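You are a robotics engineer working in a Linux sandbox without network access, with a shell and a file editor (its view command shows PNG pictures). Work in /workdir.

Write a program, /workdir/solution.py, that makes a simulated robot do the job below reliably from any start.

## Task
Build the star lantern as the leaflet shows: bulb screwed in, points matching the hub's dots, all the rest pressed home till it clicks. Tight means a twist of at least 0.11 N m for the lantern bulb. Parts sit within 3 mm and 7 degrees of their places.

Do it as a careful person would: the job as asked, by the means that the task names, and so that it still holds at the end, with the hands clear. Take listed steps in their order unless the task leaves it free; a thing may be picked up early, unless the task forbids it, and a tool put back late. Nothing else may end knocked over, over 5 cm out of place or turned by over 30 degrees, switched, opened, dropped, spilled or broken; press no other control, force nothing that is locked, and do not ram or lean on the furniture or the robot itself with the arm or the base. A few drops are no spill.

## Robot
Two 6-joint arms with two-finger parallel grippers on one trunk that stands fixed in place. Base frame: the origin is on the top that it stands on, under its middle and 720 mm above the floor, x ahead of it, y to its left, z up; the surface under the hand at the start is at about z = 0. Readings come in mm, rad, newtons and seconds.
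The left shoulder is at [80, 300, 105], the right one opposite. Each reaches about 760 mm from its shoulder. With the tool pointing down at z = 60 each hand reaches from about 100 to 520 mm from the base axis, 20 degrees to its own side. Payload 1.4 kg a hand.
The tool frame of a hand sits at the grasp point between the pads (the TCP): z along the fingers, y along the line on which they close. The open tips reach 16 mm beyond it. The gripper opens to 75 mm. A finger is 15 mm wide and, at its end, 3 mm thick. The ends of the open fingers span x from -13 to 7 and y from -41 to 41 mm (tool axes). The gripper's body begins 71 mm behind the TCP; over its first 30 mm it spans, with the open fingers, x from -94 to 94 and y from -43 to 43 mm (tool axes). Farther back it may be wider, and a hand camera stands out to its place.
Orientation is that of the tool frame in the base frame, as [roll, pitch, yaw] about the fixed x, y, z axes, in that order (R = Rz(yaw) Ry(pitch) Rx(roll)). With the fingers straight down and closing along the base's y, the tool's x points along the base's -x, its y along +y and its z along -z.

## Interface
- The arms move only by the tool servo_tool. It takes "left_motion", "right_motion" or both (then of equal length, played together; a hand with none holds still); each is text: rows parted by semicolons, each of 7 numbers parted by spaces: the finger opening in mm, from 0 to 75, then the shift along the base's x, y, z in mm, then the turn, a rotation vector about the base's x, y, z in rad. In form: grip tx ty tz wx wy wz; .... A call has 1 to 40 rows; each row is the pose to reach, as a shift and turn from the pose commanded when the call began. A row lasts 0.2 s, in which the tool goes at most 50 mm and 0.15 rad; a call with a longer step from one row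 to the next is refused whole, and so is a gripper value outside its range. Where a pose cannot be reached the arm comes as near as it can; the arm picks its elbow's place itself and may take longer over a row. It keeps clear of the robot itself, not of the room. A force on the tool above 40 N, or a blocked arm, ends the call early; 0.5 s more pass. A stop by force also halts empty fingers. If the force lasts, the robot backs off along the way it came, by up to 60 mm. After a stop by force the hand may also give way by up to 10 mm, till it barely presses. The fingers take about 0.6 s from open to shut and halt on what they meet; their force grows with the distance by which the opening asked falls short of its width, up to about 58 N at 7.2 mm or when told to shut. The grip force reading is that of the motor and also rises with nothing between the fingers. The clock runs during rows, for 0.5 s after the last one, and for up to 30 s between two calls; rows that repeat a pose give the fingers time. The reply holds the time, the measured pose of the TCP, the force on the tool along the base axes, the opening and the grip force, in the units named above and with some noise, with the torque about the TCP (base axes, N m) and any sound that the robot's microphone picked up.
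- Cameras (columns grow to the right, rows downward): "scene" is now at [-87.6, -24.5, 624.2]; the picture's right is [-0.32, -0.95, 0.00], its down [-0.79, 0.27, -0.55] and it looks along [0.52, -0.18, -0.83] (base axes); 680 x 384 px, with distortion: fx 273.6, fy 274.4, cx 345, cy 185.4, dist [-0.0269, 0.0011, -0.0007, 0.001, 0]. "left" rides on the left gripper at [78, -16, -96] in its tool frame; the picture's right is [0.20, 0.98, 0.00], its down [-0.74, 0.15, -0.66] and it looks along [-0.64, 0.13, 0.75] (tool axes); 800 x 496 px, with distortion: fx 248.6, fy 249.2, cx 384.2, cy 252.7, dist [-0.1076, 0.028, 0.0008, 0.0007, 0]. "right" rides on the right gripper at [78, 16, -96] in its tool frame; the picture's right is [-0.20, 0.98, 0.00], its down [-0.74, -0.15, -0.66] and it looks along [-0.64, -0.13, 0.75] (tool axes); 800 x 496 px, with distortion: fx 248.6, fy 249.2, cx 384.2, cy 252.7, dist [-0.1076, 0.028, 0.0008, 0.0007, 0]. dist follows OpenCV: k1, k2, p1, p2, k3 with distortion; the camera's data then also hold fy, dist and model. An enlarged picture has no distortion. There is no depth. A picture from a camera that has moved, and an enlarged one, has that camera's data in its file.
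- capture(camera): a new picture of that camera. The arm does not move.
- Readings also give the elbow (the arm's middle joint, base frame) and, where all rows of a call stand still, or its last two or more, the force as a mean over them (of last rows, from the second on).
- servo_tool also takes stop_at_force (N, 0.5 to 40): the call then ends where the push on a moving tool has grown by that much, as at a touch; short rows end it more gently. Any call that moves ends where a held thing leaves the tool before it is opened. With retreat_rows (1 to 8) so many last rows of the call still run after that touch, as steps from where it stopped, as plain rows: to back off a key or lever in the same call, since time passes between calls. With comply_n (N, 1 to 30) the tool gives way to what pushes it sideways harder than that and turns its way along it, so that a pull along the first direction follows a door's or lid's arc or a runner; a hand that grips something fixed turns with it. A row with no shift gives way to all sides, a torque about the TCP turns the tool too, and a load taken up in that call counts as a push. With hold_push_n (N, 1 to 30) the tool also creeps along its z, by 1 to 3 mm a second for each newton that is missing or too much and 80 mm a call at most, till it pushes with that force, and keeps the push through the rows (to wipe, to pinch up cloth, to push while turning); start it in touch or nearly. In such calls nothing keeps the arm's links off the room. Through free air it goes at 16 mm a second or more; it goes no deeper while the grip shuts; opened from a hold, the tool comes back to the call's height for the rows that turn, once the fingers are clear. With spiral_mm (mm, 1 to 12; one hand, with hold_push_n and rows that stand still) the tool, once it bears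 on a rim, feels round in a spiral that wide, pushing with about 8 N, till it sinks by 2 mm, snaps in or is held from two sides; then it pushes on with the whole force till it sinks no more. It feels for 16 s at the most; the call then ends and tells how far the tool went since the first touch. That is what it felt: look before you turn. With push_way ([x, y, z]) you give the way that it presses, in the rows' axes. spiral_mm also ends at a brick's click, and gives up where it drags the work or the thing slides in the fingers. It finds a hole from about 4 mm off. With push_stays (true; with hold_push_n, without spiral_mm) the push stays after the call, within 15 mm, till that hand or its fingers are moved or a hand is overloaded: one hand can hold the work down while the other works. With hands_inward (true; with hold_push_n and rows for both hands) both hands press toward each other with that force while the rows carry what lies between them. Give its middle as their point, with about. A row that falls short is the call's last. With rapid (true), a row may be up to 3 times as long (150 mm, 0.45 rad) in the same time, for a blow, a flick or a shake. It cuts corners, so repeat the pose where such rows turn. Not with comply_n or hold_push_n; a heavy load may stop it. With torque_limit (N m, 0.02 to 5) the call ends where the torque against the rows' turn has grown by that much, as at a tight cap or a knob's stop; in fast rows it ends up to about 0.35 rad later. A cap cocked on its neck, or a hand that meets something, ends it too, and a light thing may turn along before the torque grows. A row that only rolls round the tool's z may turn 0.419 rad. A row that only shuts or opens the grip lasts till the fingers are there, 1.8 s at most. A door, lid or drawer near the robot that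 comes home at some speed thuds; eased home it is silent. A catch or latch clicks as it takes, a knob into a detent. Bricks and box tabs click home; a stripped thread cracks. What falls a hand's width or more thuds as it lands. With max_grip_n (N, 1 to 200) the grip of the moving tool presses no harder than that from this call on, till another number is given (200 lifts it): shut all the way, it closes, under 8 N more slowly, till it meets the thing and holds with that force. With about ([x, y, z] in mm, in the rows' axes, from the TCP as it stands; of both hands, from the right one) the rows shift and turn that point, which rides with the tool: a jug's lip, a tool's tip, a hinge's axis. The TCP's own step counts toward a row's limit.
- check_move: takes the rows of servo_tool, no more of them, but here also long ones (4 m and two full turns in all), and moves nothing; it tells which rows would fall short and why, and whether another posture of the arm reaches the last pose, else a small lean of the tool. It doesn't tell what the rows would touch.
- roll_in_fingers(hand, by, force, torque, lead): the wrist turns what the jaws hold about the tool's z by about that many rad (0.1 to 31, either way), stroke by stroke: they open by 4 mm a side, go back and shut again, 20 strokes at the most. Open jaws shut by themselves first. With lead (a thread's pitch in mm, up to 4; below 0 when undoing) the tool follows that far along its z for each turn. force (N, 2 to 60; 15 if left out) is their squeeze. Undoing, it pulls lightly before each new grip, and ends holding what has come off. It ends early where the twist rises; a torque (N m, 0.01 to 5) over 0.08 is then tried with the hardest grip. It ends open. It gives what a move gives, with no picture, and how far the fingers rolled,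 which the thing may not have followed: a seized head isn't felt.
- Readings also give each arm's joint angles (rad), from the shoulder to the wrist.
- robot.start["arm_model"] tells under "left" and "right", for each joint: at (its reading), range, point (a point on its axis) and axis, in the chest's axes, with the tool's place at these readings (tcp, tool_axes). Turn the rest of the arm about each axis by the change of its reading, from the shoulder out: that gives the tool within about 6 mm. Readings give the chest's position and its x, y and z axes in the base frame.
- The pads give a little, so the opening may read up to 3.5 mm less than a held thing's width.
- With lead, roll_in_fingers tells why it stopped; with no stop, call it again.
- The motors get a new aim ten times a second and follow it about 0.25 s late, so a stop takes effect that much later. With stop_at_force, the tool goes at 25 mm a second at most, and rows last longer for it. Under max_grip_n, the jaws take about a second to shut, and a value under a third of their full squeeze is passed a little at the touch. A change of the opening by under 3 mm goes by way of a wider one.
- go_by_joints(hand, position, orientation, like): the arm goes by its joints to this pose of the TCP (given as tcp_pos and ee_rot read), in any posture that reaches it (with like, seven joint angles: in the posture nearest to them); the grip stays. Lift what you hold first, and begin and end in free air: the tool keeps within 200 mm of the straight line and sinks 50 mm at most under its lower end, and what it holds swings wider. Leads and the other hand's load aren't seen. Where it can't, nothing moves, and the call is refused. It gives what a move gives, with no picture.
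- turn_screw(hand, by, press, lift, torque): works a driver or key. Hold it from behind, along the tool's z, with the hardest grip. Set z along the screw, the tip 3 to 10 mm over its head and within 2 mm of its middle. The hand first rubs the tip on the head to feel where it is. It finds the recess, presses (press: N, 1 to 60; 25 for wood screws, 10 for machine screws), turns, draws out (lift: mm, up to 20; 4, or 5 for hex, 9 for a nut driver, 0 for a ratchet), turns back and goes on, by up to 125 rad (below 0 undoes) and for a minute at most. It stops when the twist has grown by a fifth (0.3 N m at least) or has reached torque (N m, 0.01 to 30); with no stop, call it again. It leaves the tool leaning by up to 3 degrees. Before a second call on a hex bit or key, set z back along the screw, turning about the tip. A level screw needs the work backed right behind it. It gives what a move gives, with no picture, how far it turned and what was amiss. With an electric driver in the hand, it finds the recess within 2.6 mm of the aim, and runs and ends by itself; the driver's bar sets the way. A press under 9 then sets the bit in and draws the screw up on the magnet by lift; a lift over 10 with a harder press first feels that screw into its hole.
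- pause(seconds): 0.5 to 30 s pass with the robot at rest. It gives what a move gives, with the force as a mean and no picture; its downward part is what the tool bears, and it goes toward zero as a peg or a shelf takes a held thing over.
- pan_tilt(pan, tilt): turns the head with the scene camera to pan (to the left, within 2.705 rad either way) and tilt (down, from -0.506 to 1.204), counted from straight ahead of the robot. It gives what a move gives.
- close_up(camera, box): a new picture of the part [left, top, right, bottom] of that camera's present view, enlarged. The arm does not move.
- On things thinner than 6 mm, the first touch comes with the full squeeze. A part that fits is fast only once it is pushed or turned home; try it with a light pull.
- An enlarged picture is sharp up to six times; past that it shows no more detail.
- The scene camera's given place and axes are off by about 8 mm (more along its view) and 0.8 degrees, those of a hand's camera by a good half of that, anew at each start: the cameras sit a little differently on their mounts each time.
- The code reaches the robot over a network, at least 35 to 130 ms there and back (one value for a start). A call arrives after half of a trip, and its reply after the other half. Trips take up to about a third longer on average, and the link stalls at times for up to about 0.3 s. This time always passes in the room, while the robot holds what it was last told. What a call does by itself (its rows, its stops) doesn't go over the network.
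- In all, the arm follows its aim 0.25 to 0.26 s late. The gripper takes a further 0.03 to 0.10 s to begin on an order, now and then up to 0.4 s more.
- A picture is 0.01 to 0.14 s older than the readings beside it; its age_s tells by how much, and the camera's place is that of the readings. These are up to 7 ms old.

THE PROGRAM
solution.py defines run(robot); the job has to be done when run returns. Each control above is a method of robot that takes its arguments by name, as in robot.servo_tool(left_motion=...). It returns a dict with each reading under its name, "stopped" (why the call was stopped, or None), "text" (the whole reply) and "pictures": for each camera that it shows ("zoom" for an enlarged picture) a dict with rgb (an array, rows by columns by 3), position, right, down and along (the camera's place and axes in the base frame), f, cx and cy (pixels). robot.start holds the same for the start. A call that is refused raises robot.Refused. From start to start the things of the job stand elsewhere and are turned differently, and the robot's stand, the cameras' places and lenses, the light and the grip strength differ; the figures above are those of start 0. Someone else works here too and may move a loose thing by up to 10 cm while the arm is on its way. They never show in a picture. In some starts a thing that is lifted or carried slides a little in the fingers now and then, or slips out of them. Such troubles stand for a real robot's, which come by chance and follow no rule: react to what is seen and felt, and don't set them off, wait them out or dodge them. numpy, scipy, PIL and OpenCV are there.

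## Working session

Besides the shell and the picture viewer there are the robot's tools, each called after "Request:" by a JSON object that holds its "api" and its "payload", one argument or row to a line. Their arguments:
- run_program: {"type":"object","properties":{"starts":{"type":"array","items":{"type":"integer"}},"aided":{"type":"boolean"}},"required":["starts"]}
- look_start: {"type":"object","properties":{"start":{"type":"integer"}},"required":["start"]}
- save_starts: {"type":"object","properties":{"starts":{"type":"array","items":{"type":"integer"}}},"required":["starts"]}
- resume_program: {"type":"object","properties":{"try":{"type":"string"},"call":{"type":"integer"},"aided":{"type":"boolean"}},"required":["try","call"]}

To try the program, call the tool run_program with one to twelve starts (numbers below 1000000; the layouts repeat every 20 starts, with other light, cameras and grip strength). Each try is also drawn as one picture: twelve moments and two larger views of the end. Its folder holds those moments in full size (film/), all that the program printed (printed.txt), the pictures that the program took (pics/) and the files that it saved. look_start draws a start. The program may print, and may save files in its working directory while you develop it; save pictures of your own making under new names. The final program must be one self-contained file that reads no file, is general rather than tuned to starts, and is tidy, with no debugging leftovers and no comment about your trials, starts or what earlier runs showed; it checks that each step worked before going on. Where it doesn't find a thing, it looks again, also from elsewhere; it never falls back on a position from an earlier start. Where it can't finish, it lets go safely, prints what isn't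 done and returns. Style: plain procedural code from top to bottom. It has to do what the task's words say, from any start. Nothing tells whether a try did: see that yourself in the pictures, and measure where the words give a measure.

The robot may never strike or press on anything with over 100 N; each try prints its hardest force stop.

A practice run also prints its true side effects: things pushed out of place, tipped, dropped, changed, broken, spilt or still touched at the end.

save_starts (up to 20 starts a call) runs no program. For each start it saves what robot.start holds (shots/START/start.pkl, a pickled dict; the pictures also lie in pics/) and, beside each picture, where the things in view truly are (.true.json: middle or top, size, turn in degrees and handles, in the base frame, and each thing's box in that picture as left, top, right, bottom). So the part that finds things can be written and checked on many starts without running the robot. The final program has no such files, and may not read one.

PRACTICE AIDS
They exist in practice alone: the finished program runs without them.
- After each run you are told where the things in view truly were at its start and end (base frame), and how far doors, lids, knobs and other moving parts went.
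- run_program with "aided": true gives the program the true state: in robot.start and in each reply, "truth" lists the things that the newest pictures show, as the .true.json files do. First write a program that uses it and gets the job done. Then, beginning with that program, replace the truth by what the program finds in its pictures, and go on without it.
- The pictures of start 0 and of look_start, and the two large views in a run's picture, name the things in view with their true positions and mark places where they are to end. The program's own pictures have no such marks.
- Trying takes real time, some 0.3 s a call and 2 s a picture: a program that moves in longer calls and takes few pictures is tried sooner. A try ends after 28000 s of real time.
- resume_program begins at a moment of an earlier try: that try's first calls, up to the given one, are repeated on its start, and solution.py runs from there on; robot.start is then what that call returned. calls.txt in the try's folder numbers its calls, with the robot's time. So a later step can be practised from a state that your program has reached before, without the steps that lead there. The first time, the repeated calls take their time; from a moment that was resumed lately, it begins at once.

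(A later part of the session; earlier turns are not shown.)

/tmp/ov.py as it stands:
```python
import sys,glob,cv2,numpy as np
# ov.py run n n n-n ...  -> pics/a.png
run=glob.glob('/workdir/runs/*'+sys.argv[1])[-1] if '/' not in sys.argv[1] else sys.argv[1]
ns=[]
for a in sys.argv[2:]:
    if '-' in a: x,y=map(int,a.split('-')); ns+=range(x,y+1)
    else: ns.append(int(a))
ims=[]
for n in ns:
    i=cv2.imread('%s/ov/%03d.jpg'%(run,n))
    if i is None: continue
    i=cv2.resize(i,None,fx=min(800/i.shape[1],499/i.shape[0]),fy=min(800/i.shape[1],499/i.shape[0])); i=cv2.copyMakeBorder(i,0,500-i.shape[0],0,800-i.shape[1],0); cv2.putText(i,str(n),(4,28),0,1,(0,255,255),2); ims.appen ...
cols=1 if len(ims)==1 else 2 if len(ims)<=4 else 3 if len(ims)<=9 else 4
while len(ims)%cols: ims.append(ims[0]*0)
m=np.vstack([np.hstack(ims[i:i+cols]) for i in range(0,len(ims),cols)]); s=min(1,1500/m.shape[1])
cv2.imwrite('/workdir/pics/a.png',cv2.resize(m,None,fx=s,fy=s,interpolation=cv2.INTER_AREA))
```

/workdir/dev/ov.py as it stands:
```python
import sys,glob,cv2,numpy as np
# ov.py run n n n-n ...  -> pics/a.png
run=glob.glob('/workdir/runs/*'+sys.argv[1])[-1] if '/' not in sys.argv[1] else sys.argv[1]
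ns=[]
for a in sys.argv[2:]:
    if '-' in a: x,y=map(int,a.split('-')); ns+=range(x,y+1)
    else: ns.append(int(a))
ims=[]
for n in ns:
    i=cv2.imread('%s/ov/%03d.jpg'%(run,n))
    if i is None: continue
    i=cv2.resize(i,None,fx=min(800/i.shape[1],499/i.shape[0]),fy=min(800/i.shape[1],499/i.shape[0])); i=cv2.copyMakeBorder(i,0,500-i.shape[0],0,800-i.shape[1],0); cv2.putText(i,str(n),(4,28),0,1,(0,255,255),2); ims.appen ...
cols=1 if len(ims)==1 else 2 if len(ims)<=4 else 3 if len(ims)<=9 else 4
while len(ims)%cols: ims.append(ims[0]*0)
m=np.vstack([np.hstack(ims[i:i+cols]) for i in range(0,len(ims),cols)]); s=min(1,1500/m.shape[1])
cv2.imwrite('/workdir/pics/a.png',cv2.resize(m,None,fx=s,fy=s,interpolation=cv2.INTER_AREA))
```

```bash
cd /workdir/dev; cat g2_mount.py
```

```text
from g_skills import *
# ---------------------------------------------------------------- mounting a part
# While a hand works at the star, job["star"] is the star's pose as that hand's camera last saw it.

# For each kind: how far above its seat it first meets the star, the radius of its joint (below 0 where the part has the
# hole), the tilt with which it is felt in, and the bearings along which it may slide.
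ANY_WAY = (0, 135, 270, 45, 180, 315, 90, 225)
JOINT = {"bulb": (7.8, 5, 10, ANY_WAY), "battery": (9.7, 6, 12, ANY_WAY), "ring": (7.3, -32, 4, ANY_WAY),
         "dome": (17, -36, 4, ANY_WAY), "tassel": (5.5, -3.6, 12, (45, -45)), "loop": (5.5, -3.6, 12, (45, -135, -45, 135)),
         **{kind: (7.5, -3, 11, (0,)) for kind in ("red point", "yellow point", "green point")}}
CHARMS = ("tassel", "loop")


def joint_of(kind):
    """The point of a part that has to meet its seat."""
    return np.array([-9.4, 0, 5.3] if "point" in kind else [0, 0, 0], float)


def carrier(job, seat):
    """The point on whose tip a seat lies."""
    return min((part for part in job["parts"] if part["state"] == "mounted" and "point" in part["kind"]),
               key=lambda part: norm(apply(part["seat"], [64, 0, 16]) - seat[:3, 3]))


def true_seat(job, part):
    """The part's seat in the base frame. Those on the points' tips move with the points' play."""
    star = shift(*part["felt"]) @ job["star"]
    if part["kind"] in CHARMS:
        point = carrier(job, part["seat"])
        return star @ point["pose"] @ inv(point["seat"]) @ part["seat"]
    return star @ part["seat"]


def off_seat(job, part):
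    """How far a part is from its seat: the shift of its joint, and the turn in degrees."""
    kind, pose, base = part["kind"], pose_of(job, part), true_seat(job, part)
    turn = turn_between(base[:3, 2], pose[:3, 2]) if kind in ROUND else turn_of(pose @ inv(base))
    return apply(pose, joint_of(kind)) - apply(base, joint_of(kind)), np.degrees(turn)


def sight_star(job, view, about, covers):
    """Finds the star near where it was seen before, and tells whether it did."""
    mesh, star = star_mesh(job), job["star"]
    pose, quality, _ = refit(view, mesh, star, (3, 3, 2), 0.6, covers, (24, 12, 6, 4), about=about, prior=job["anchor"])
    for a in np.arange(6) * math.pi / 3 if quality < 0.4 else ():
        guess = shift(7 * math.cos(a), 7 * math.sin(a)) @ star
        other, better, _ = refit(view, mesh, guess, (4, 4, 2), (0.6, 0.6, 2), covers, (24, 12, 6, 4), about=about, prior=job["anchor"])
        pose, quality = (other, better) if better > quality + 0.05 else (pose, quality)
    dbg_note("star", "%.2f" % quality, (apply(pose, about) - apply(job["anchor"], about)).round(1), np.degrees(turn_of(pose @ inv(job["anchor"]))).round(1))
    job["star"] = pose if quality > 0.25 else star
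    return quality > 0.25


def sight_seat(job, part, span=28):
    """Sees the held part and the star in one picture, and tells whether both are there."""
    if not still_held(job, part):
        return False
    kind, hand = part["kind"], part["hand"]
    about = apply(part["seat"], joint_of(kind))
    shown = [apply(pose_of(job, part), MESH[kind]["points"]), apply(job["star"], about) + [[x, y, 0] for x in (-span, span) for y in (-span, span)]]
    if kind in CHARMS:
        point = carrier(job, part["seat"])
        shown.append(apply(job["star"] @ point["pose"], MESH[point["kind"]]["points"]))
    view = look(job, hand, np.vstack(shown), 5)
    sight_held(job, view, part, [(star_mesh(job), job["star"])])
    covers = robot_cover(job, view) + [(MESH[kind], pose_of(job, part))]
    if not sight_star(job, view, about, covers):
        return False
    if kind in CHARMS:
        pose, quality, _ = refit(view, MESH[point["kind"]], job["star"] @ point["pose"], (0.4, 0.4, 0.2), (0.2, 0.2, 2), covers,
                                 (24, 12, 6, 4), about=joint_of(point["kind"]), prior=job["star"] @ point["seat"])
        dbg_note("carrier", "%.2f" % quality, np.degrees(turn_of(inv(point["seat"]) @ inv(job["star"]) @ pose)).round(1))
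        point["pose"] = inv(job["star"]) @ pose if quality > 0.3 else point["pose"]
    return True


def tilted(part, base, way, along, height, tilt):
    """The part's pose over its entry, shifted along a way and tilted about the edge that is to catch."""
    entry, radius = JOINT[part["kind"]][:2]
    pivot = apply(base, joint_of(part["kind"])) + radius * way
    turn = np.cross(UP, way) * math.radians(tilt) * np.sign(radius)
    return shift(*(way * along + UP * (entry + height))) @ turned(base, turn, pivot)


def ways_in(job, part):
    """The ways along which the part can be felt in, each with its tilt; the best first."""
    hand, kind, base = part["hand"], part["kind"], true_seat(job, part)
    _, radius, full, bearings = JOINT[kind]
    heights = height_map(job, hand)
    points = gripper_points(hand, round(part["width"]), round(part["width"]), 1)
    if radius > 0:
        points = np.vstack([points, apply(part["pose"], MESH[kind]["points"][MESH[kind]["points"][:, 2] > 15] * [1.3, 1.3, 1])])
    for share in (1, 0.6, 0.3, 0):
        ways = []
        for bearing in bearings:
            way = (base @ spin("z", bearing))[:3, 0]
            poses = [tilted(part, base, way, 0, height, share * full) @ inv(part["pose"]) for height in (-2, 9)]
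            room = min(joint_room(true_joints(hand, T, job["cal"])) for T in poses)
            if room > 0.03 and (share == 0 or clearance(heights, apply(hub_pose(job["cal"]) @ inv(job["star"]) @ poses[0], points)) > 0):
                ways.append((room < 0.15, way, share * full))
        if ways:
            return [(way, tilt) for _, way, tilt in sorted(ways, key=lambda way: way[0])]
    return []


def work_at(job, part, steps):
    """Takes the held part through steps of its own pose, the force on its joint and the rows for it. Then looks."""
    bear_on(job, part["hand"], [(pose @ inv(part["pose"]), force, rows) for pose, force, rows in steps],
            apply(part["pose"], joint_of(part["kind"])))
    return sight_seat(job, part)


def feel_in(job, part, way, tilt, aside):
    """Lowers the tilted part beside its entry, slides it along till the edges meet, rights it and lets it sink. A point
    slides up to the hub's wall and is swept along it. aside shifts all this across the way."""
    kind, hand = part["kind"], part["hand"]
    radius = JOINT[kind][1]
    dip = abs(radius) * math.sin(math.radians(tilt))
    start = 3.0 if "point" in kind else -1.8 if abs(radius) < 5 else -2.5
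    across = np.cross(UP, way)

    def pose(along, height, share=1.0, side=0.0):
        return shift(*across * (aside + side)) @ tilted(part, true_seat(job, part), way, along, height, share * tilt)

    move_to(job, hand, pose(start, 9) @ inv(part["pose"]), tries=0)
    if not sight_seat(job, part):
        return False
    move_to(job, hand, pose(start, 3) @ inv(part["pose"]), tolerance=1.0, mm=5.0)
    if not work_at(job, part, [(pose(start, -dip - 1), -0.5 * UP, 3), (pose(start, -dip - 1.5), -UP, 2)]):
        return False
    dbg_state_of(job, part, "touch", way, tilt)
    if "point" in kind:
        steps = [(pose(-2, -1), -1.5 * way - 0.5 * UP, 6)]
        steps += [(pose(-1, -2.5, 1, 2 * s), s * across - 0.6 * way - 1.2 * UP, 4) for s in (0.7, -0.9, 1.2, -1.0, 0.3)]
        return work_at(job, part, steps + [(pose(0, -3, 0.5), -1.5 * UP, 3), (pose(0, -4, 0), -2 * UP, 3), (pose(0, -5, 0), -2 * UP, 2)])
    return work_at(job, part, [(pose(0, -2 * dip - 0.5), 1.5 * way - UP, 6), (pose(0, -2 * dip - 0.5, 0.5), 1.5 * way - UP, 4),
                               (pose(0, -3, 0), way - UP, 4), (pose(0, -4, 0), -2 * UP, 4)])


def wiggle(job, part):
    """Rubs the part round and round on its entry, so that one that has only just caught goes in."""
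    base = true_seat(job, part)
    sides = [np.array([math.cos(a), math.sin(a), 0]) * min(1.0, 0.5 + a / 12) for a in np.arange(16) * math.pi / 4]
    low = JOINT[part["kind"]][0] - 4
    return work_at(job, part, [(shift(*side + low * UP) @ base, 1.4 * side - 2 * UP, 1) for side in sides] +
                   [(shift(z=low) @ base, -2.5 * UP, 3)])


def learn_depth(job, part):
    """Corrects the seat along the line of sight, where the camera is least sure, by the height at which the part rests
    on its entry."""
    off, _ = off_seat(job, part)
    height = off[2] - JOINT[part["kind"]][0]
    ray = unit(apply(pose_of(job, part), joint_of(part["kind"])) - camera_now(job, part["hand"])["pose"][:3, 3])
    if norm(off[:2]) < 4.5 and 1.5 < height < 5 and ray[2] < -0.4:
        part["felt"] = np.clip(part["felt"] + ray * height / ray[2], -5, 5)
        dbg_note("FELT", part["felt"].round(1))


def has_sunk(job, part):
    off, _ = off_seat(job, part)
    return off[2] < JOINT[part["kind"]][0] - 2.5 and norm(off[:2]) < 3.5


def stays_put(job, part):
    """Whether the part is over its seat and stays there when it is pushed to either side."""
    pose, places = pose_of(job, part), []
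    if norm(off_seat(job, part)[0][:2]) > 4.5:
        return False
    for side in (1, -1):
        push = side * unit(tool(job, part["hand"])[:3, 1] * [1, 1, 0])
        if not work_at(job, part, [(shift(*3 * push) @ pose, 1.5 * push - 0.8 * UP, 4)]):
            return False
        places.append(off_seat(job, part)[0][:2])
    dbg_note("socket", places[0].round(1), places[1].round(1))
    return norm(places[0] - places[1]) < 2 and norm(places[0] + places[1]) < 9 and work_at(job, part, [(pose, -UP, 3)])


def press(job, part, forces, clicks):
    """Presses the part down, harder and harder, till it clicks."""
    T, point = true_seat(job, part) @ inv(part["pose"]), apply(part["pose"], joint_of(part["kind"]))
    for force in forces:
        if job["clicks"] == clicks and norm(off_seat(job, part)[0][:2]) < 4.5:
            bear_on(job, part["hand"], [(T, -force * UP, 3), (T, -force * UP, 1)], point)
            dbg_state_of(job, part, "press %d clicks %d" % (force, job["clicks"] - clicks))
    if job["clicks"] > clicks:
        bear_on(job, part["hand"], [(T, -5 * UP, 3)], point)
    return job["clicks"] > clicks


def fingertips(part):
    """How high on a held part the fingers end."""
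    return apply(inv(part["pose"]), [[-5, 0, 16], [7, 0, 16]])[:, 2].min()


def grip_higher(job, part, squeeze=SQUEEZE):
    """Shifts the fingers up on a part that stands on its seat, so that their tips don't bear on what is under it."""
    hand = part["hand"]
    relax(job, hand)
    pose = pose_of(job, part)
    height = np.clip(5.5 - fingertips(part), 1.5, 4) if part["kind"] in CHARMS else 2.5
    set_grip(job, hand, part["width"] + 5)
    move_to(job, hand, shift(z=height) @ tool(job, hand), tolerance=1.0, mm=5.0)
    set_grip(job, hand, 0, max_grip_n=squeeze)
    part["pose"] = inv(tool(job, hand)) @ pose
    dbg_note("higher", round(height, 1), gap(job, hand))
    return still_held(job, part)


def press_home(job, part, clicks):
    if "point" in part["kind"]:
        press(job, part, (4,), clicks)
        return True
    if part["kind"] in CHARMS:
        return press(job, part, (3, 8), clicks) or (grip_higher(job, part) and press(job, part, (4, 9, 15), clicks))
    return press(job, part, (3, 7, 12, 17), clicks)


def comes_off(job, part):
    """Lifts the held part a little, and tells whether the star stays behind. If it doesn't, it is put down again."""
    hand, star = part["hand"], job["star"]
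    about = apply(part["seat"], joint_of(part["kind"]))
    relax(job, hand)
    before = pose_of(job, part)
    rise(job, hand, 9)
    lift = (pose_of(job, part) - before)[:3, 3]
    view = look(job, hand, apply(star, about), 55)
    covers = robot_cover(job, view) + [(MESH[part["kind"]], pose_of(job, part))]
    fits = [refit(view, star_mesh(job), shift(*lift * share) @ star, 3, (tilt, tilt, 1), covers, (24, 12, 6, 4), about=about)
            for share, tilt in ((0, 0.6), (0.5, 4), (1, 4))]
    pose, quality, _ = max(fits, key=lambda fit: fit[1] + 0.03 * (fit is fits[0]))
    dbg_note("LIFT", lift.round(1), [round(fit[1], 2) for fit in fits], (apply(pose, about) - apply(star, about)).round(1))
    if quality > 0.25 and (apply(pose, about) - apply(star, about))[2] < 3.5:
        return True
    bear_on(job, hand, [(before @ inv(part["pose"]), -UP, 6)], UP)
    wiggle(job, part)
    return False


def press_jammed(job, part, clicks):
    """Presses home a part that sticks in its seat, with a new and harder grip."""
    if part["kind"] == "bulb" or "point" in part["kind"]:
        return True
    return any(grip_higher(job, part, 50) and check_hold(job, part, first=True) and sight_seat(job, part) and
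               press(job, part, (5, 10, 17, 26), clicks) for _ in range(2) if held_part(job, part["hand"]))


def sits_right(job, hand, part):
    """Looks at a part that has been let go on its seat."""
    kind, base = part["kind"], true_seat(job, part)
    view = look(job, hand, apply(base, MIDDLE[kind]), RADIUS[kind] + 35)
    covers = robot_cover(job, view) if view else []
    if not view or not sight_star(job, view, apply(part["seat"], joint_of(kind)), covers + [(MESH[kind], base)]):
        return False
    base = true_seat(job, part)
    fits = [refit(view, EDGES[kind], guess, (1.5, 1.5, 1.5), 3, covers + [(star_mesh(job), job["star"])], (20, 10, 5), about=joint_of(kind))
            for guess in (base, shift(z=JOINT[kind][0]) @ base)]
    part["pose"], quality, _ = max(fits, key=lambda fit: fit[1])
    off, turn = off_seat(job, part)
    dbg_note("RESULT", kind, "%.2f %.2f" % (fits[0][1], fits[1][1]), off.round(1), turn.round(1))
    return quality > 0.25 and norm(off) < 4 and norm(turn) < 5


def bulb_grip(job, yaw, height=41.0):
    return job["star"] @ shift(z=height) @ spin("z", yaw) @ DOWN @ shift(-1)


def bulb_yaws(job, hand):
    """The yaws at which a hand can grip the bulb in its socket."""
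    x, y, _ = job["star"][:3, 3] - shoulder(hand)
    yaws = math.degrees(math.atan2(y, x)) - yaw_of(job["star"]) + np.arange(-95, 96, 5)
    return [yaw for yaw in yaws if joint_room(true_joints(hand, bulb_grip(job, yaw), job["cal"])) > 0.08]


def screw_in(job):
    """Turns the bulb, which stands in its socket, clockwise stroke by stroke, bearing down so that the hub stays between
    its pins. The strokes' grip is so light that it slips once the bulb is home; then a firm grip tightens it till the
    twist is 0.3 N m above that of a free stroke."""
    def yaw_now():
        return np.mean(yaws) + wrap(yaw_of(inv(job["star"]) @ tool(job, hand) @ inv(DOWN)) - np.mean(yaws))

    def twist():
        return job["reading"][hand + "_moment"][2]

    job["star"] = job["anchor"] = hub_pose(job["cal"])
    hand = max(HANDS, key=lambda arm: len(bulb_yaws(job, arm)) - norm(job["star"][:3, 3] - shoulder(arm)) / 100)
    yaws = bulb_yaws(job, hand)
    if len(yaws) < 8 or not call_on(job, hand):
        return False
    if not travel(job, hand, true_joints(hand, raised(job, hand, bulb_grip(job, yaws[-1]), 40), job["cal"]), 34):
        return False
    view = look(job, hand, job["star"][:3, 3], 70)
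    sight_star(job, view, np.zeros(3), robot_cover(job, view))
    turned_by, twists, tight = 0.0, [0.13], False
    while turned_by < 1900 and move_to(job, hand, bulb_grip(job, yaws[-1])):
        low = (inv(job["star"]) @ tool(job, hand))[2, 3] - 5.5
        if turned_by > 1050 or twists[-1] > min(twists) + 0.08:
            set_grip(job, hand, 0, max_grip_n=200)
            for k, yaw in enumerate(yaw_now() - 2.5 * np.arange(1, 19)):
                bear_on(job, hand, [(bulb_grip(job, yaw, low), -0.5 * UP, 2), (bulb_grip(job, yaw, low), -0.5 * UP, 1)], UP)
                tight = twist() > min(twists) + 0.3
                dbg_note("twist", tight, round(yaws[-1] - yaw_now(), 1), job["reading"][hand + "_moment"], tbulb())
                if tight or k > 5 and twist() < min(twists) + 0.06:
                    break
            relax(job, hand)
            if tight:
                break
            set_grip(job, hand, 26)
        set_grip(job, hand, 0, max_grip_n=12)
        if abs(gap(job, hand) - 17.5) > 2.5:
            break
        first = yaw_now()
        stroke = np.linspace(first, yaws[0], 1 + math.ceil((first - yaws[0]) / 6.2))[1:]
        bear_on(job, hand, [(bulb_grip(job, yaw, low), -0.5 * UP, 1) for yaw in stroke], UP)
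        turned_by += max(30.0, first - yaw_now())
        twists.append(float(np.clip(twist(), 0.05, 0.3)))
        dbg_note("turned", round(turned_by), gap(job, hand), job["reading"][hand + "_moment"], tbulb())
        relax(job, hand)
        set_grip(job, hand, 34)
        glide(job, hand, [true_joints(hand, bulb_grip(job, yaw), job["cal"]) for yaw in yaws if yaw > yaw_now()] or [joints(job, hand)])
    set_grip(job, hand, 34)
    rise(job, hand, 45)
    return tight


def mount(job, part, put, seat):
    """Brings the held part to its seat and makes it fast there. If that fails it may still be in the hand."""
    hand, kind, clicks = part["hand"], part["kind"], job["clicks"]
    part.update(seat=seat, felt=np.zeros(3))
    job["star"] = job["anchor"] = hub_pose(job["cal"])
    ready = carry(job, part, job["star"] @ seat @ inv(part["pose"]), JOINT[kind][0] + 30) and sight_seat(job, part, 60)
    ways = ways_in(job, part) if ready else []
    job["anchor"] = job["star"]
    dbg_checkpoint(job, "hover " + kind)
    asides = (0, 0, 1.5, -1.5, 0, 3, -3) if len(ways) < 3 else (0, 0, 0, 0, 2, -2)
    lowest = fingertips(part) - 3.5
    for attempt, ((way, tilt), aside) in enumerate(zip(ways * 7, asides)):
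        seen = feel_in(job, part, way, tilt, aside)
        dbg_state_of(job, part, "felt in")
        if seen and job["clicks"] == clicks and not has_sunk(job, part) and norm(off_seat(job, part)[0][:2]) < 4:
            seen = wiggle(job, part)
            dbg_state_of(job, part, "wiggled")
        if seen and job["clicks"] == clicks:
            learn_depth(job, part)
        if kind == "bulb":
            done = seen and stays_put(job, part)
        else:
            done = (job["clicks"] > clicks or seen and (has_sunk(job, part) or stays_put(job, part))) and press_home(job, part, clicks)
        stuck = held_part(job, hand) and not done and not comes_off(job, part)
        done = done or stuck and press_jammed(job, part, clicks)
        if not held_part(job, hand):
            break
        if done or stuck:
            let_go(job, part, put["opening"])
            seated = sits_right(job, hand, part) or done and "point" not in kind
            part["state"] = "jammed" if stuck and not seated else "loose"
            return seated
        rise(job, hand, 3 + 30 * (attempt % 2))
        if not seen or fingertips(part) < lowest or attempt % 2 and not check_hold(job, part, first=True):
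            break
    job["failures"].append((hand, put["goal"]))
    rise(job, hand, 30)
    return False
```

```bash
cd /workdir/dev; cat h_main.py hooks.py lv.py t_light.py build.py seg.sh rep.sh
```

```text
from g2_mount import *
# ---------------------------------------------------------------- the job

def loose_parts(job, kind=None):
    return [part for part in job["parts"] if part["state"] == "loose" and kind in (None, part["kind"])]


def distance(part, other):
    """The gap between two loose parts."""
    a, b = [apply(one["pose"], MESH[one["kind"]]["points"]) for one in (part, other)]
    return math.inf if part is other else np.linalg.norm(a[:, None] - b, axis=2).min()


def look_closer(job, part):
    """Has the nearer hand look at a part for which there seems to be no way."""
    place = middle_of(part["kind"], part["pose"])
    hand = min(HANDS, key=lambda arm: norm(place - shoulder(arm)))
    part["looks"] = part.get("looks", 0) + 1
    if call_on(job, hand) and travel(job, hand, viewpoint(job, hand, place, 35 * (-1) ** part["looks"], 10, 30)):
        sight_loose(job, hand, part)


def next_move(job, kind, seat):
    """The plan for what has to be moved next: a part that is in the way, else one of the kind for the seat, else a
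    neighbour that keeps the fingers from it."""
    own = loose_parts(job, kind)
    hindering = [part for part in loose_parts(job) if in_the_way(job, part, kind, seat)]
    if len(hindering) == 1 and hindering[0]["kind"] == kind:
        own, hindering = hindering, []
    for part in hindering:
        way = plan(job, part, dict(STEPS)[part["kind"]], aside=True)
        if way:
            return way
    way = min(filter(None, (plan(job, part, seat) for part in own)), key=lambda way: way["cost"], default=None)
    if way or not all(part.get("looks") for part in own):
        return way
    apart = [(min(distance(part, other) for part in own), other) for other in loose_parts(job) if other["kind"] != kind or len(own) > 1]
    neighbours = [other for mm, other in sorted(apart, key=lambda pair: pair[0]) if mm < 40]
    return next(filter(None, (plan(job, other, dict(STEPS)[other["kind"]], aside=True) for other in neighbours)), None)


def fit_step(job, kind, seat):
    """Does one step of the leaflet."""
    for _ in range(20):
        if not loose_parts(job, kind) and not search(job, [kind]) and not loose_parts(job, kind):
            return False
        way = next_move(job, kind, seat)
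        awkward = "point" in kind and (way is None or way["pick"]["cost"] > 13)
        if awkward and any(push(job, part) for part in loose_parts(job, kind)):
            continue
        if way is None:
            dbg_note("NO PLAN", kind, [(middle_of(kind, part["pose"]).round(), part["pose"][2, :3].round(2)) for part in loose_parts(job, kind)])
            if min(part.get("looks", 0) for part in loose_parts(job, kind)) > 1:
                return False
            for part in loose_parts(job, kind):
                look_closer(job, part)
            continue
        part, pick, put = way["part"], way["pick"], way["put"]
        dbg_note("PLAN", part["kind"], pick["hand"], pick["key"], pick["lean"], "%.1f" % way["cost"], way["mounts"], put["part"][:3, 3].round(), put["part"][2, :3].round(1))
        if not take(job, part, pick):
            continue
        symmetry = put["hold"] @ inv(pick["hold"])
        if not way["mounts"]:
            put_down(job, part, put, put["part"] @ symmetry)
        elif mount(job, part, put, seat @ symmetry):
            part.update(state="mounted", pose=seat, seat=seat)
            return kind != "bulb" or any(screw_in(job) for _ in range(3))
        if part["state"] == "jammed":
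            return False
        if held_part(job, pick["hand"]):
            put_back(job, part)
    return False


def begin(robot):
    start = robot.start
    job = dict(robot=robot, reading=start, clicks=0, cal=np.zeros(41), doubts=first_doubts(), hub_found=False, parts=[],
               failures=[], mirages=[], scene_pose=given_pose(start["pictures"]["scene"]))
    for hand in HANDS:
        job[hand] = dict(grip=min(75.0, gap(job, hand)), lead=np.zeros(6), seen=False,
                         mount=inv(read_pose(start, hand)) @ given_pose(start["pictures"][hand]))
    return job


def prepare(job):
    if not find_hub(job):
        return "the hub was not found"
    look_round(job, KEY_COLOUR, ((-120, -200), (-120, 230), (-100, -480)))
    parking = {hand: choose_parking(job, hand) for hand in HANDS}
    for hand in HANDS:
        travel(job, hand, parking[hand])
    for hand in HANDS:
        job[hand]["parking"] = parking[hand]
    for hand in HANDS:
        before = hub_pose(job["cal"])
        if not calibrate(job, hand):
            return "the %s hand's camera did not find the hub" % hand
        for part in job["parts"]:
            part["pose"] = hub_pose(job["cal"]) @ inv(before) @ part["pose"]
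    search(job, KEY_COLOUR)
    return None


def build(job):
    """Does the leaflet's steps in their order, and tells what is not done."""
    trouble = prepare(job)
    if trouble:
        return trouble
    for number, (kind, seat) in enumerate(STEPS):
        if not fit_step(job, kind, seat):
            return "still to be fitted: " + ", ".join(kind for kind, _ in STEPS[number:])
    return None


def run(robot):
    job = begin(robot)
    try:
        trouble = build(job)
    except robot.Refused as refusal:
        trouble = "the robot refused a call (%s)" % refusal
    for hand in HANDS:
        if held_part(job, hand):
            put_back(job, held_part(job, hand))
        if "parking" in job[hand]:
            park(job, hand)
    print("Not done: " + trouble if trouble else "The lantern is built.")
import os, pickle, time, traceback
np.set_printoptions(suppress=True, linewidth=200)
DBG = dict(n=0, calls=0, view=None, im=None, t0=time.time(), views=[], job=None, truth=None)
STD = ("time", "stops so far", "left_", "right_", "left joints allow", "right joints allow", "chest", "head pan", "truth")
def dbg_note(*a):
    job = DBG["job"]
    with open("log.txt", "a") as f:
        print("[%d %.0fs p%d]" % (DBG["calls"], job["reading"]["time"] if job else 0, DBG["n"]), *a, file=f)
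def dbg_reading(job, reading):
    DBG["job"] = job
    if "left_ft_force" not in reading:
        if "heard" in reading["text"]: dbg_note("TEXT(zoom)", reading["text"][:400])
        return
    extra = [l for l in reading["text"].splitlines() if l.strip() and not l.startswith(STD)]
    if extra or reading.get("stopped"):
        dbg_note("TEXT", reading.get("stopped"), " | ".join(extra)[:400], reading["left_ft_force"], reading["right_ft_force"])
def dbg_flush():
    if DBG["im"] is not None:
        os.makedirs("ov", exist_ok=True)
        im = DBG["im"]
        if DBG["last"] is not None:
            for mesh, T, covers, q in DBG["last"].values():
                L = outline(DBG["view"], mesh, T, covers, count=300)
                for u in pixels(DBG["view"], apply(T, L["spots"])):
                    cv2.circle(im, tuple(int(round(v * 8)) for v in u), 8, (255, 255, 0) if q > .4 else (0, 0, 255), -1, cv2.LINE_AA, 3)
        cv2.imwrite("ov/%03d.jpg" % DBG["n"], im, [cv2.IMWRITE_JPEG_QUALITY, 85])
        DBG["im"] = None
def dbg_view(job, view, picture):
    dbg_flush()
    DBG.update(job=job, n=DBG["n"] + 1, view=view, im=view["rgb"][..., ::-1].copy(), last={})
    DBG["views"].append(dict({k: v for k, v in view.items() if k not in ("rgb", "tone", "maps")}, n=DBG["n"], calls=DBG["calls"], truth=DBG["truth"], state=pickle.dumps(dbg_state(job))))
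def dbg_skip(picture):
    DBG["views"].append(dict(n=-1, camera="scene")); dbg_note("SWAY")
def dbg_state(job):
    return {k: ({a: b for a, b in v.items() if a not in ("pictures", "arm_model", "truth")} if k == "reading" else v) for k, v in job.items() if k != "robot"}
def dbg_fit(view, mesh, T, covers, quality):
    if view is DBG["view"]:
        key = len(mesh["points"])
        if key not in DBG["last"] or DBG["last"][key][3] < quality:
            DBG["last"][key] = mesh, T, [(m, inv(view["pose"]) @ U) for m, U in covers], quality
def dbg_save():
    pickle.dump(DBG["views"], open("views.pkl", "wb"))
def dbg_checkpoint(job, tag):
    dbg_note("CHECKPOINT", tag, "real %.0f" % (time.time() - DBG["t0"]))
    pickle.dump(dict(dbg_state(job), lens={c: dict(p, rgb=np.zeros(p["rgb"].shape[:2] + (0,), np.uint8)) for c, p in job["robot"].start["pictures"].items()}), open("state_%d.pkl" % DBG["calls"], "wb"))
    dbg_save()
class Counting:
    def __init__(s, robot):
        s._r = robot; s.start = robot.start; s.Refused = robot.Refused
    def __getattr__(s, name):
        def call(**k):
            DBG["calls"] += 1
            r = getattr(s._r, name)(**k)
            if "truth" in r: DBG["truth"] = r["truth"]
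            return r
        return call
NAME = {'red star point':'red point','yellow star point':'yellow point','green star point':'green point','lantern bulb':'bulb','short battery':'battery','locking ring':'ring','lantern dome':'dome','tassel':'tassel','hanging loop':'loop'}
def tbulb():
    t = [t for t in DBG["truth"] or [] if "bulb" in t["name"]]
    return (t[0]["centre"], t[0]["yaw"], t[0]["tilt"]) if t else None
def dbg_state_of(job, part, tag, *more):
    kind = part["kind"]
    off, turn = off_seat(job, part)
    way = more[0] if more else true_seat(job, part)[:3, 0]
    dbg_note("  >>", kind, tag, np.array([off @ way, off @ np.cross(UP, way), off[2] - JOINT[kind][0]]).round(1), turn.round(1), *(np.round(m, 2) for m in more))
def dbg_stock(job):
    for part in job["parts"]:
        dbg_note("STOCK", part["kind"], middle_of(part["kind"], pose_of(job, part)).round(), pose_of(job, part)[2, :3].round(2))
    dbg_note("MISSING", [k for k in KEY_COLOUR if missing(job, k) > 0])
_prepare = prepare
def prepare(job):
    r = _prepare(job); dbg_stock(job); return r
_fit_step = fit_step
def fit_step(job, kind, seat):
    dbg_checkpoint(job, kind)
    t = job["reading"]["time"]
    ok = _fit_step(job, kind, seat)
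    dbg_note("STEP", kind, ok, "%.0fs" % (job["reading"]["time"] - t))
    if not ok: print("FAILED", kind)
    return ok or kind == "tassel"
_run = run
def run(robot):
    try:
        robot = Counting(robot)
        (dev_run if "dev_run" in globals() else _run)(robot)
    except Exception:
        dbg_note(traceback.format_exc()); print(traceback.format_exc()[-600:])
    dbg_flush(); dbg_save(); dbg_note("END real %.0f" % (time.time() - DBG["t0"]))
import pickle,glob,builtins
for n in 'dbg_fit dbg_reading dbg_view dbg_state_of dbg_checkpoint dbg_skip'.split(): setattr(builtins,n,lambda *a:None)
builtins.dbg_note=lambda *a:print('   ',*a)
from h_main import *
from dbg import draw,sheet
np.set_printoptions(suppress=True,linewidth=200,precision=2)
def views(run):
    d=glob.glob('/workdir/runs/*'+run)[-1]; V=pickle.load(open(d+'/views.pkl','rb')); V=[v for i,v in enumerate(V) if not (i>2 and all(u['n']<0 for u in V[i-3:i+1]))]; F=sorted(glob.glob(d+'/pics/*zoom*.png'),key=lambda f:int(f.split('/')[-1].split('_')[0]))
    for v,f in zip(V,F): v['file']=f
    if len(F)!=len(V): print('pics',len(F),'views',len(V),[(v.get('calls'),v.get('file','')[-14:]) for v in V[:3]+V[60:63]])
    return {v['n']:v for v in V}
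def load(v):
    rgb=cv2.imread(v['file'])[...,::-1].copy()
    return pickle.loads(v['state']),dict(v,**make_view(dict(rgb=rgb,f=v['f'],cx=v['centre'][0],cy=v['centre'][1])))
from lv import *
import os,json
from truth import things
def project(pic,P):
    T=given_pose(pic); L=apply(inv(T),P); f=L[:,:2]/L[:,2:]; r2=(f**2).sum(1,keepdims=True)
    u=f*(1+pic['dist'][0]*r2+pic['dist'][1]*r2**2)*pic['f']+[pic['cx'],pic['cy']]
    ok=(L[:,2]>10)&(r2[:,0]<2.5)&(u>=0).all(1)&(u<np.array(pic['rgb'].shape[1::-1])-1).all(1)
    return u[ok]
def hubxy(s):
    L=things(s%20); b=np.array([t for t in L if t['name']=='hanging loop'][0]['centre'])+[107,330,0]; return b[:2]
if __name__=='__main__':
  R=[]
  for s in sorted(map(int,os.listdir('/workdir/shots'))):
    st=pickle.load(open(f'/workdir/shots/{s}/start.pkl','rb')); h=hubxy(s); row=[]
    P=np.array([[h[0]+x,h[1]+y,9] for x in range(-140,141,10) for y in range(-360,361,10)],float)
    for c in ('scene','left','right'):
        pic=st['pictures'][c]; u=project(pic,P).round().astype(int)
        row.append(np.median(pic['rgb'][u[:,1],u[:,0]],0) if len(u)>50 else np.zeros(3))
    pic=st['pictures']['scene']; u=project(pic,np.array([[h[0]+x,h[1]+y,14] for x in range(-40,41,4) for y in range(-40,41,4)],float)).round().astype(int)
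    R.append((row[0].max(),s,row,np.percentile(pic['rgb'][u[:,1],u[:,0]],70,axis=0)))
  R.sort(key=lambda r:r[0])
  for r in R[:8]+R[8:-12:8]+R[-12:]: print(r[1],*[x.astype(int) for x in r[2]],'hub',r[3].astype(int))
  S=[r[1] for r in R[:6]+R[-6:]]
  cv2.imwrite('/workdir/pics/a.png',np.vstack([np.hstack([cv2.resize(cv2.imread(f'/workdir/shots/{s}/pics/000_scene.png'),(510,288)) for s in S[i:i+3]]) for i in range(0,12,3)]))
import sys,re
# build.py final | build.py dev [extra.py]
src=''
for f in 'a_geo b_kit c_vis d_arm e_find f_plan g_skills g2_mount h_main'.split():
    t=open('/workdir/dev/%s.py'%f).read()
    t=re.sub(r'^from [a-h]2?_\w+ import \*\n','',t,flags=re.M)
    src+=t.strip('\n')+'\n\n\n'
if sys.argv[1]=='final':
    src=re.sub(r'^ *dbg_\w+\(.*\n','',src,flags=re.M)
else:
    src+=open('/workdir/dev/hooks.py').read()
    for f in sys.argv[2:]: src+='\n'+open(f).read()
open('/workdir/solution.py','w').write(src.rstrip('\n')+'\n')
compile(src,'solution.py','exec')
#!/bin/bash
# seg.sh RUN_start STEPNO(1-13) [pattern to drop] [lines]
awk -v n=$2 '/CHECKPOINT/ && !/hover/{k++} k==n' /workdir/runs/$1/log.txt | grep -vE "${3:-guess|moved|held|star |carrier}" | cut -c1-${5:-150} | head -${4:-40}
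#!/bin/bash
# rep.sh RUN : one line per start
for d in /workdir/runs/$1_start*; do echo "== $(basename $d) $(grep -E 'END' $d/log.txt | cut -c1-60) $(grep MISSING $d/log.txt | cut -d']' -f1,2 | cut -c1-80)"; awk '/PLAN/{p++} /LOST/{l++} /touch/{t++} /STEP/{printf "%s%s:%s/p%d/t%d%s ", substr($5,1,4), ($0 ~ /False/ ? "-FAIL" : ""), $NF, p, t, (l? "/LOST" l : ""); p=0;t=0;l=0} /Traceback/{printf "CRASH "} END{print ""}' $d/log.txt; done
```

```bash
cd /workdir/dev; ./rep.sh 026; ./seg.sh 026_start114 1 'guess|moved|held|carrier' 90 170
```

```text
== 026_start100 [17 14s p11] END real 35 [17 14s p11] MISSING ['dome', 'ring', 'red point', 'green point', 'yellow point'

== 026_start102 [643 844s p221] END real 2302 [66 66s p42] MISSING [
bulb:163s/p1/t1 batt:33s/p1/t1 batt:35s/p1/t1 red:38s/p1/t1 yell:31s/p1/t1 yell:54s/p3/t1 gree:32s/p1/t1 gree:37s/p1/t1 ring:36s/p1/t1 dome:33s/p1/t1 tass:72s/p2/t1 tass:178s/p3/t5 loop:33s/p1/t1 
== 026_start103 [745 1183s p288] END real 2677 [90 104s p51] MISSING [
bulb:169s/p1/t1 batt:33s/p1/t1 batt:38s/p1/t1 red:35s/p1/t1 yell:38s/p1/t1 yell:42s/p1/t1 gree:32s/p1/t1 gree:69s/p2/t1 ring:29s/p1/t1 dome:32s/p1/t1 tass:40s/p1/t1 tass-FAIL:481s/p20/t0 loop:36s/p1/t1 
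== 026_start105 [615 805s p211] END real 2063 [94 101s p54] MISSING [
bulb:165s/p1/t1 batt:30s/p1/t1 batt:40s/p1/t1 red:75s/p3/t1 yell:34s/p1/t1 yell:30s/p1/t1 gree:98s/p3/t1 gree:36s/p1/t1 ring:31s/p1/t1 dome:30s/p1/t1 tass:64s/p2/t2 tass:37s/p1/t1 loop:28s/p1/t1 
== 026_start106 [656 855s p233] END real 2086 [121 119s p77] MISSING [
bulb:181s/p1/t1 batt:32s/p1/t1 batt:31s/p1/t1 red:93s/p3/t1 yell:53s/p2/t1 yell:74s/p2/t1 gree:38s/p1/t1 gree:74s/p2/t1 ring:32s/p1/t1 dome:29s/p1/t1 tass:32s/p1/t1 tass:34s/p1/t1 loop:29s/p1/t1 
== 026_start108 [589 809s p219] END real 1886 [119 139s p67] MISSING ['tassel'
bulb:167s/p1/t1 batt:29s/p1/t1 batt:32s/p1/t1 red:31s/p1/t1 yell:32s/p1/t1 yell:65s/p2/t1 gree:36s/p1/t1 gree:68s/p2/t1 ring:29s/p1/t1 dome:32s/p1/t1 tass:31s/p1/t1 tass-FAIL:88s/p0/t0 loop:27s/p1/t1 
== 026_start110 [645 856s p222] END real 2158 [98 117s p57] MISSING [
bulb:166s/p1/t1 batt:31s/p1/t1 batt:31s/p1/t1 red:35s/p1/t1 yell:35s/p1/t1 yell:89s/p3/t1 gree:29s/p1/t1 gree:52s/p2/t1 ring:42s/p1/t1 dome:29s/p1/t1 tass:40s/p1/t1 tass:123s/p4/t1 loop:30s/p1/t1 
== 026_start111 [688 982s p225] END real 2282 [97 124s p54] MISSING [
bulb:168s/p1/t1 batt:35s/p1/t1 batt:39s/p1/t1 red:73s/p2/t1 yell:46s/p2/t1 yell:69s/p2/t1 gree:38s/p1/t1 gree:109s/p4/t1 ring:32s/p1/t1 dome:32s/p1/t1 tass:37s/p1/t1 tass:148s/p5/t1 loop:27s/p1/t1 
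== 026_start114 [344 457s p111] END real 998 [88 92s p53] MISSING [
bulb:184s/p1/t1 batt-FAIL:176s/p3/t3 
== 026_start115 [610 792s p206] END real 1954 [102 117s p60] MISSING [
bulb:162s/p1/t1 batt:30s/p1/t1 batt:41s/p1/t1 red:61s/p2/t1 yell:42s/p1/t1 yell:67s/p2/t1 gree:35s/p1/t1 gree:81s/p2/t1 ring:31s/p1/t1 dome:31s/p1/t1 tass:30s/p1/t1 tass:31s/p1/t1 loop:27s/p1/t1 
== 026_start116 [593 832s p192] END real 2006 [55 63s p35] MISSING [
bulb:206s/p3/t1 batt:32s/p1/t1 batt:79s/p3/t1 red:71s/p2/t1 yell:41s/p1/t1 yell:44s/p1/t1 gree:40s/p1/t1 gree:90s/p4/t1 ring:31s/p1/t1 dome:32s/p1/t1 tass:32s/p1/t1 tass:36s/p1/t1 loop:30s/p1/t1 
== 026_start119 [565 784s p194] END real 1874 [62 59s p43] MISSING [
bulb:172s/p1/t1 batt:32s/p1/t1 batt:36s/p1/t1 red:35s/p1/t1 yell:39s/p1/t1 yell:39s/p1/t1 gree:36s/p1/t1 gree:63s/p2/t1 ring:30s/p1/t1 dome:34s/p1/t1 tass:36s/p1/t1 tass:133s/p6/t1 loop:40s/p1/t1 
[88 92s p53] CHECKPOINT bulb real 198
[88 92s p53] PLAN bulb right (18, 0, 0, -30) 0 3.9 True [333. 159.  20.] [0. 0. 1.]
[90 95s p54] seen from above bulb [-1.2  2.  -0. ] [-0.8 -0.4  0. ] 1.9812511492627727 0
[93 98s p55] approach 21 quality 0.83 off [ 0.5  1.9 -0.6]
[96 100s p56] approach 0 quality 0.72 off [ 0.6 -0.1 -0.1]
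[97 101s p56] gripped bulb 16.6 27.4
[101 106s p58] star 0.54 [-4.6  2.6 -0.4] [-0.1  0.7  0.1]
[101 106s p58] CHECKPOINT hover bulb real 233
[103 108s p59] star 0.56 [ 0.1 -0.3 -0.1] [ 0.2  0.3 -0.2]
[107 111s p60] star 0.53 [-0.7 -1.2  0.9] [ 1.3 -1.4  0.1]
[107 111s p60]   >> bulb touch [-2.5 -0.2 -3.7] [ 6.  -5.4 -0. ] [-0.68 -0.73  0.01] 10
[109 116s p61] star 0.57 [ 1.  -1.9  1.1] [-2.   0.5 -0.6]
[109 116s p61]   >> bulb felt in [ 1.8 -1.2 -5. ] [ 3.8 -2.4  0. ]
[111 117s p62] star 0.56 [-1.5 -0.1  2.3] [-1.5  0.3 -0.1]
[113 119s p63] star 0.49 [ 6.  -1.4  2.3] [ 2.6 -2.4 -2.1]
[113 119s p63] socket [-0.6 -2.6] [0.1 0.7]
[116 122s p64] LIFT [ 0.1 -1.5  2.2] [0.52, 0.52, 0.52] [-0.6 -0.7  2.2]
[119 124s p65] star 0.08 [ 4.3 -1.6  1.5] [ 0.2 -0.4  0.1]
[119 124s p65]   >> bulb felt in [-0.4  3.   8.8] [-0.6  9.9  0.4]
[122 127s p66] LIFT [-0.7 -0.8  6.5] [0.07, 0.08, 0.09] [0.3 1.8 2.3]
[125 133s p67] star 0.27 [ 4.5 -2.5  0.8] [ 0.5 -0.2 -0.6]
[129 137s p68] star 0.53 [ 2.8 -2.7  1. ] [-0.  -1.5 -4.5]
[129 137s p68] RESULT bulb 0.81 0.81 [-0.3 -0.6  4.1] [ 2. -1.  0.]
[132 144s p69] star 0.64 [ 1.6 -0.6  0.8] [ 0.  -1.8 -4.8]
[136 155s p69] turned 190 17.0 [0.02, 0.0, 0.11] None
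[144 173s p69] turned 379 17.0 [0.23, 0.1, 0.1] None
[152 192s p69] turned 569 17.0 [-0.01, 0.24, 0.07] None
[160 211s p69] turned 759 17.0 [0.03, 0.12, 0.06] None
[168 229s p69] turned 949 17.0 [-0.04, 0.3, 0.07] None
[177 249s p69] turned 1138 17.0 [-0.03, 0.17, 0.14] None
[185 261s p69] twist False 1.7 [0.16, 0.07, 0.18] None
[186 262s p69] twist False 3.7 [0.11, -0.08, 0.19] None
[187 263s p69] twist False 6.5 [0.04, -0.05, 0.22] None
[188 265s p69] twist False 9.1 [0.04, -0.12, 0.23] None
[189 266s p69] twist False 11.3 [-0.04, -0.04, 0.24] None
[190 267s p69] twist False 13.5 [0.02, -0.06, 0.28] None
[191 268s p69] twist False 16.3 [-0.02, -0.16, 0.23] None
[192 269s p69] twist False 18.7 [-0.15, -0.15, 0.25] None
[193 270s p69] twist False 20.9 [-0.12, -0.02, 0.33] None
[194 272s p69] twist True 22.1 [-0.16, -0.05, 0.45] None
[197 275s p69] STEP bulb True 184s
```

```bash
cd /workdir/dev; ./seg.sh 026_start114 2 'guess|carrier' 70 170; python3 ov.py 026_start114 58-73
```

```text
[197 275s p69] CHECKPOINT battery real 608
[197 275s p69] PLAN battery left (12, 0, 0, 15) 0 5.2 True [333. 140.  14.] [0. 0. 1.]
[199 282s p69] late [ 0.     0.025 -0.052  0.034  0.002  0.011]
[201 283s p70] seen from above battery [-2.2 -1.7  0. ] [-0.4  0.4 -0. ] 2.4894593964229457 0
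[204 286s p70] moved, off by [ 0.6  0.8 -3.9] [ 0.5 -0.4 -0.1]
[205 286s p71] approach 16 quality 0.85 off [-0.   0.8 -3.7]
[207 288s p71] moved, off by [ 0.6  0.1 -0. ] [ 0.3 -0.3 -0. ]
[208 288s p72] approach 0 quality 0.85 off [-0.7  0.4 -0.5]
[209 290s p72] gripped battery 11.1 25.4
[211 291s p73] held battery 0.88 [ 0.6 -0.  -0.2] [-0.4  0.1 -0. ]
[212 294s p73] late [-0.005  0.005 -0.026  0.039  0.01   0.001]
[214 295s p74] held battery 0.77 [-0. -0.  0.] [ 0. -0.  0.]
[214 295s p74] star 0.49 [-0.   1.5 -1.5] [-0.2  0.4  9.6]
[214 295s p74] CHECKPOINT hover battery real 638
[215 297s p74] moved, off by [ 0.1 -0.   1.5] [ 0.1 -0.1  0.2]
[216 297s p75] held battery 0.72 [0. 0. 0.] [-0. -0.  0.]
[216 297s p75] star 0.45 [-1.3 -0.7 -0.5] [ 0.3  0.2 -0. ]
[218 299s p75] moved, off by [ 1.1 -0.3 -0.5] [ 0.2 -0.1  0.1]
[220 301s p76] held battery 0.73 [ 0. -0.  0.] [0. 0. 0.]
[220 301s p76] star 0.47 [-0.9 -0.4 -0.9] [0.3 0.4 0. ]
[220 301s p76]   >> battery touch [-2.5 -0.4 -2.2] [10.1 -6.8 -0.1] [-0.55 -0.83  0.01] 12
[222 305s p77] held battery 0.68 [-0. -0.  0.] [-0.  0.  0.]
[222 305s p77] star 0.45 [ 0.2 -0.4 -0.2] [0.  0.  1.3]
[222 305s p77]   >> battery felt in [-2.3  1.8 -7.4] [-0.2  0.3  0. ]
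[223 307s p77]   >> battery press 3 clicks 0 [ -2.3   1.6 -10.5] [-0.2  0.2  0. ]
[224 308s p77]   >> battery press 7 clicks 0 [ -2.8   1.6 -10.7] [-0.4  0.   0. ]
[225 310s p77]   >> battery press 12 clicks 0 [ -3.6   1.8 -11.7] [-0.7 -0.   0. ]
[226 311s p77]   >> battery press 17 clicks 0 [ -3.9   2.1 -13.4] [-0.5  0.4  0. ]
[229 313s p78] LIFT [ 0.5 -0.4  7.8] [0.45, 0.45, 0.45] [-0.4 -0.2  0.2]
[231 315s p78] moved, off by [-1.1  0.6  1.2] [ 0.3  0.1 -0.2]
[232 315s p79] held battery 0.72 [-0. -0.  0.] [-0. -0. -0.]
[232 315s p79] star 0.43 [ 0.1 -3.1  0.4] [0.2 0.1 1. ]
[234 318s p79] moved, off by [ 0.1  1.  -0.6] [0.2 0.  0.3]
[236 319s p80] held battery 0.72 [-0. -0.  0.] [ 0. -0.  0.]
[236 319s p80] star 0.44 [-0.3 -3.2 -0.7] [0.3 0.2 1. ]
[236 319s p80]   >> battery touch [-2.2  0.7 -2.2] [  2.4 -11.7  -0. ] [-0.98 -0.2   0.01] 12
[238 324s p81] held battery 0.76 [-0. -0.  0.] [-0.  0.  0.]
[238 324s p81] star 0.45 [ 0.4 -0.8 -0.9] [0.1 0.1 1.8]
[238 324s p81]   >> battery felt in [-2.   3.4 -8.2] [ 0.3  0.8 -0. ]
[240 328s p82] held battery 0.65 [-0. -0.  0.] [ 0.  0. -0.]
[240 328s p82] star 0.47 [ 1.8 -2.4 -0.4] [0.3 0.1 5.6]
[240 328s p82]   >> battery wiggled [-3.1 -0.3 -9. ] [-1.  -0.4  0. ]
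[241 330s p82]   >> battery press 3 clicks 0 [ -2.6   0.2 -10.3] [-0.3 -0.1  0. ]
[242 331s p82]   >> battery press 7 clicks 0 [ -3.2  -0.2 -10.7] [-0.4 -0.3  0. ]
[243 333s p82]   >> battery press 12 clicks 0 [ -3.9  -0.  -12. ] [-0.7 -0.3  0. ]
[244 334s p82]   >> battery press 17 clicks 0 [ -4.1  -0.2 -12.7] [-0.8 -0.2  0. ]
[247 336s p83] LIFT [ 1.2 -1.2  8.1] [0.47, 0.47, 0.47] [-0.4 -0.2  0.5]
[249 338s p84] held battery 0.70 [-0.1  0.   0.1] [ 0.3 -0.  -0.2]
[250 339s p84] moved, off by [ 3.8 -1.9 -1.5] [-0.3 -1.4 -0.2]
[251 339s p85] held battery 0.77 [-0. -0.  0.] [-0. -0.  0.]
[251 339s p85] star 0.48 [ 0.3 -1.9 -1.5] [-0.3  0.6  5.2]
[253 341s p85] moved, off by [-0.5  0.8  0.6] [0.5 0.1 0. ]
[255 343s p86] held battery 0.72 [-0.  0.  0.] [ 0.  0. -0.]
[255 343s p86] star 0.46 [ 0.9 -2.2 -1. ] [-0.5  0.4  5.4]
[255 343s p86]   >> battery touch [-3.3  2.  -0.5] [-1.9 12.1 -0.1] [ 0.98  0.2  -0.01] 12
[257 347s p87] held battery 0.64 [-0. -0.  0.] [ 0.  0. -0.]
[257 347s p87] star 0.23 [-0.5 -4.7 -0. ] [-0.6 -0.4  0.9]
[257 347s p87]   >> battery felt in [-0.8  0.3 -5.1] [-0.1  0.1  0. ]
[260 350s p88] LIFT [-2.3  2.1  9.2] [0.49, 0.49, 0.49] [-0.9 -0.6  0.7]
[265 358s p88] moved, off by [-0.8  0.2 -4.5] [0.2 0.2 0.2]
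[270 363s p89] PLAN battery right (12, 0, 0, -30) 0 5.4 True [333. 140.  14.] [0. 0. 1.]
[274 374s p90] seen from above battery [-2.8  3.2  0.1] [ 0.4  1.2 -0. ] 1.9223084649119628 0
[275 376s p90] moved, off by [0.9 0.  0.5] [-0.2  0.   0.5]
[276 376s p91] approach 14 quality 0.78 off [0.1 0.5 1.3]
[277 377s p91] moved, off by [ 0.5 -0.4 -0.7] [ 0.  -0.   0.2]
[278 377s p92] approach 0 quality 0.76 off [-0.5  0.6 -0.6]
[279 378s p92] gripped battery 10.7 26.1
[281 380s p93] held battery 0.84 [-2.1  0.   3. ] [-0.6  0.5  0.2]
[283 382s p94] held battery 0.80 [0. 0. 0.] [-0. -0. -0.]
[283 382s p94] star 0.27 [-6.7  0.5 -1.4] [-0.2  0.7 -3.6]
```

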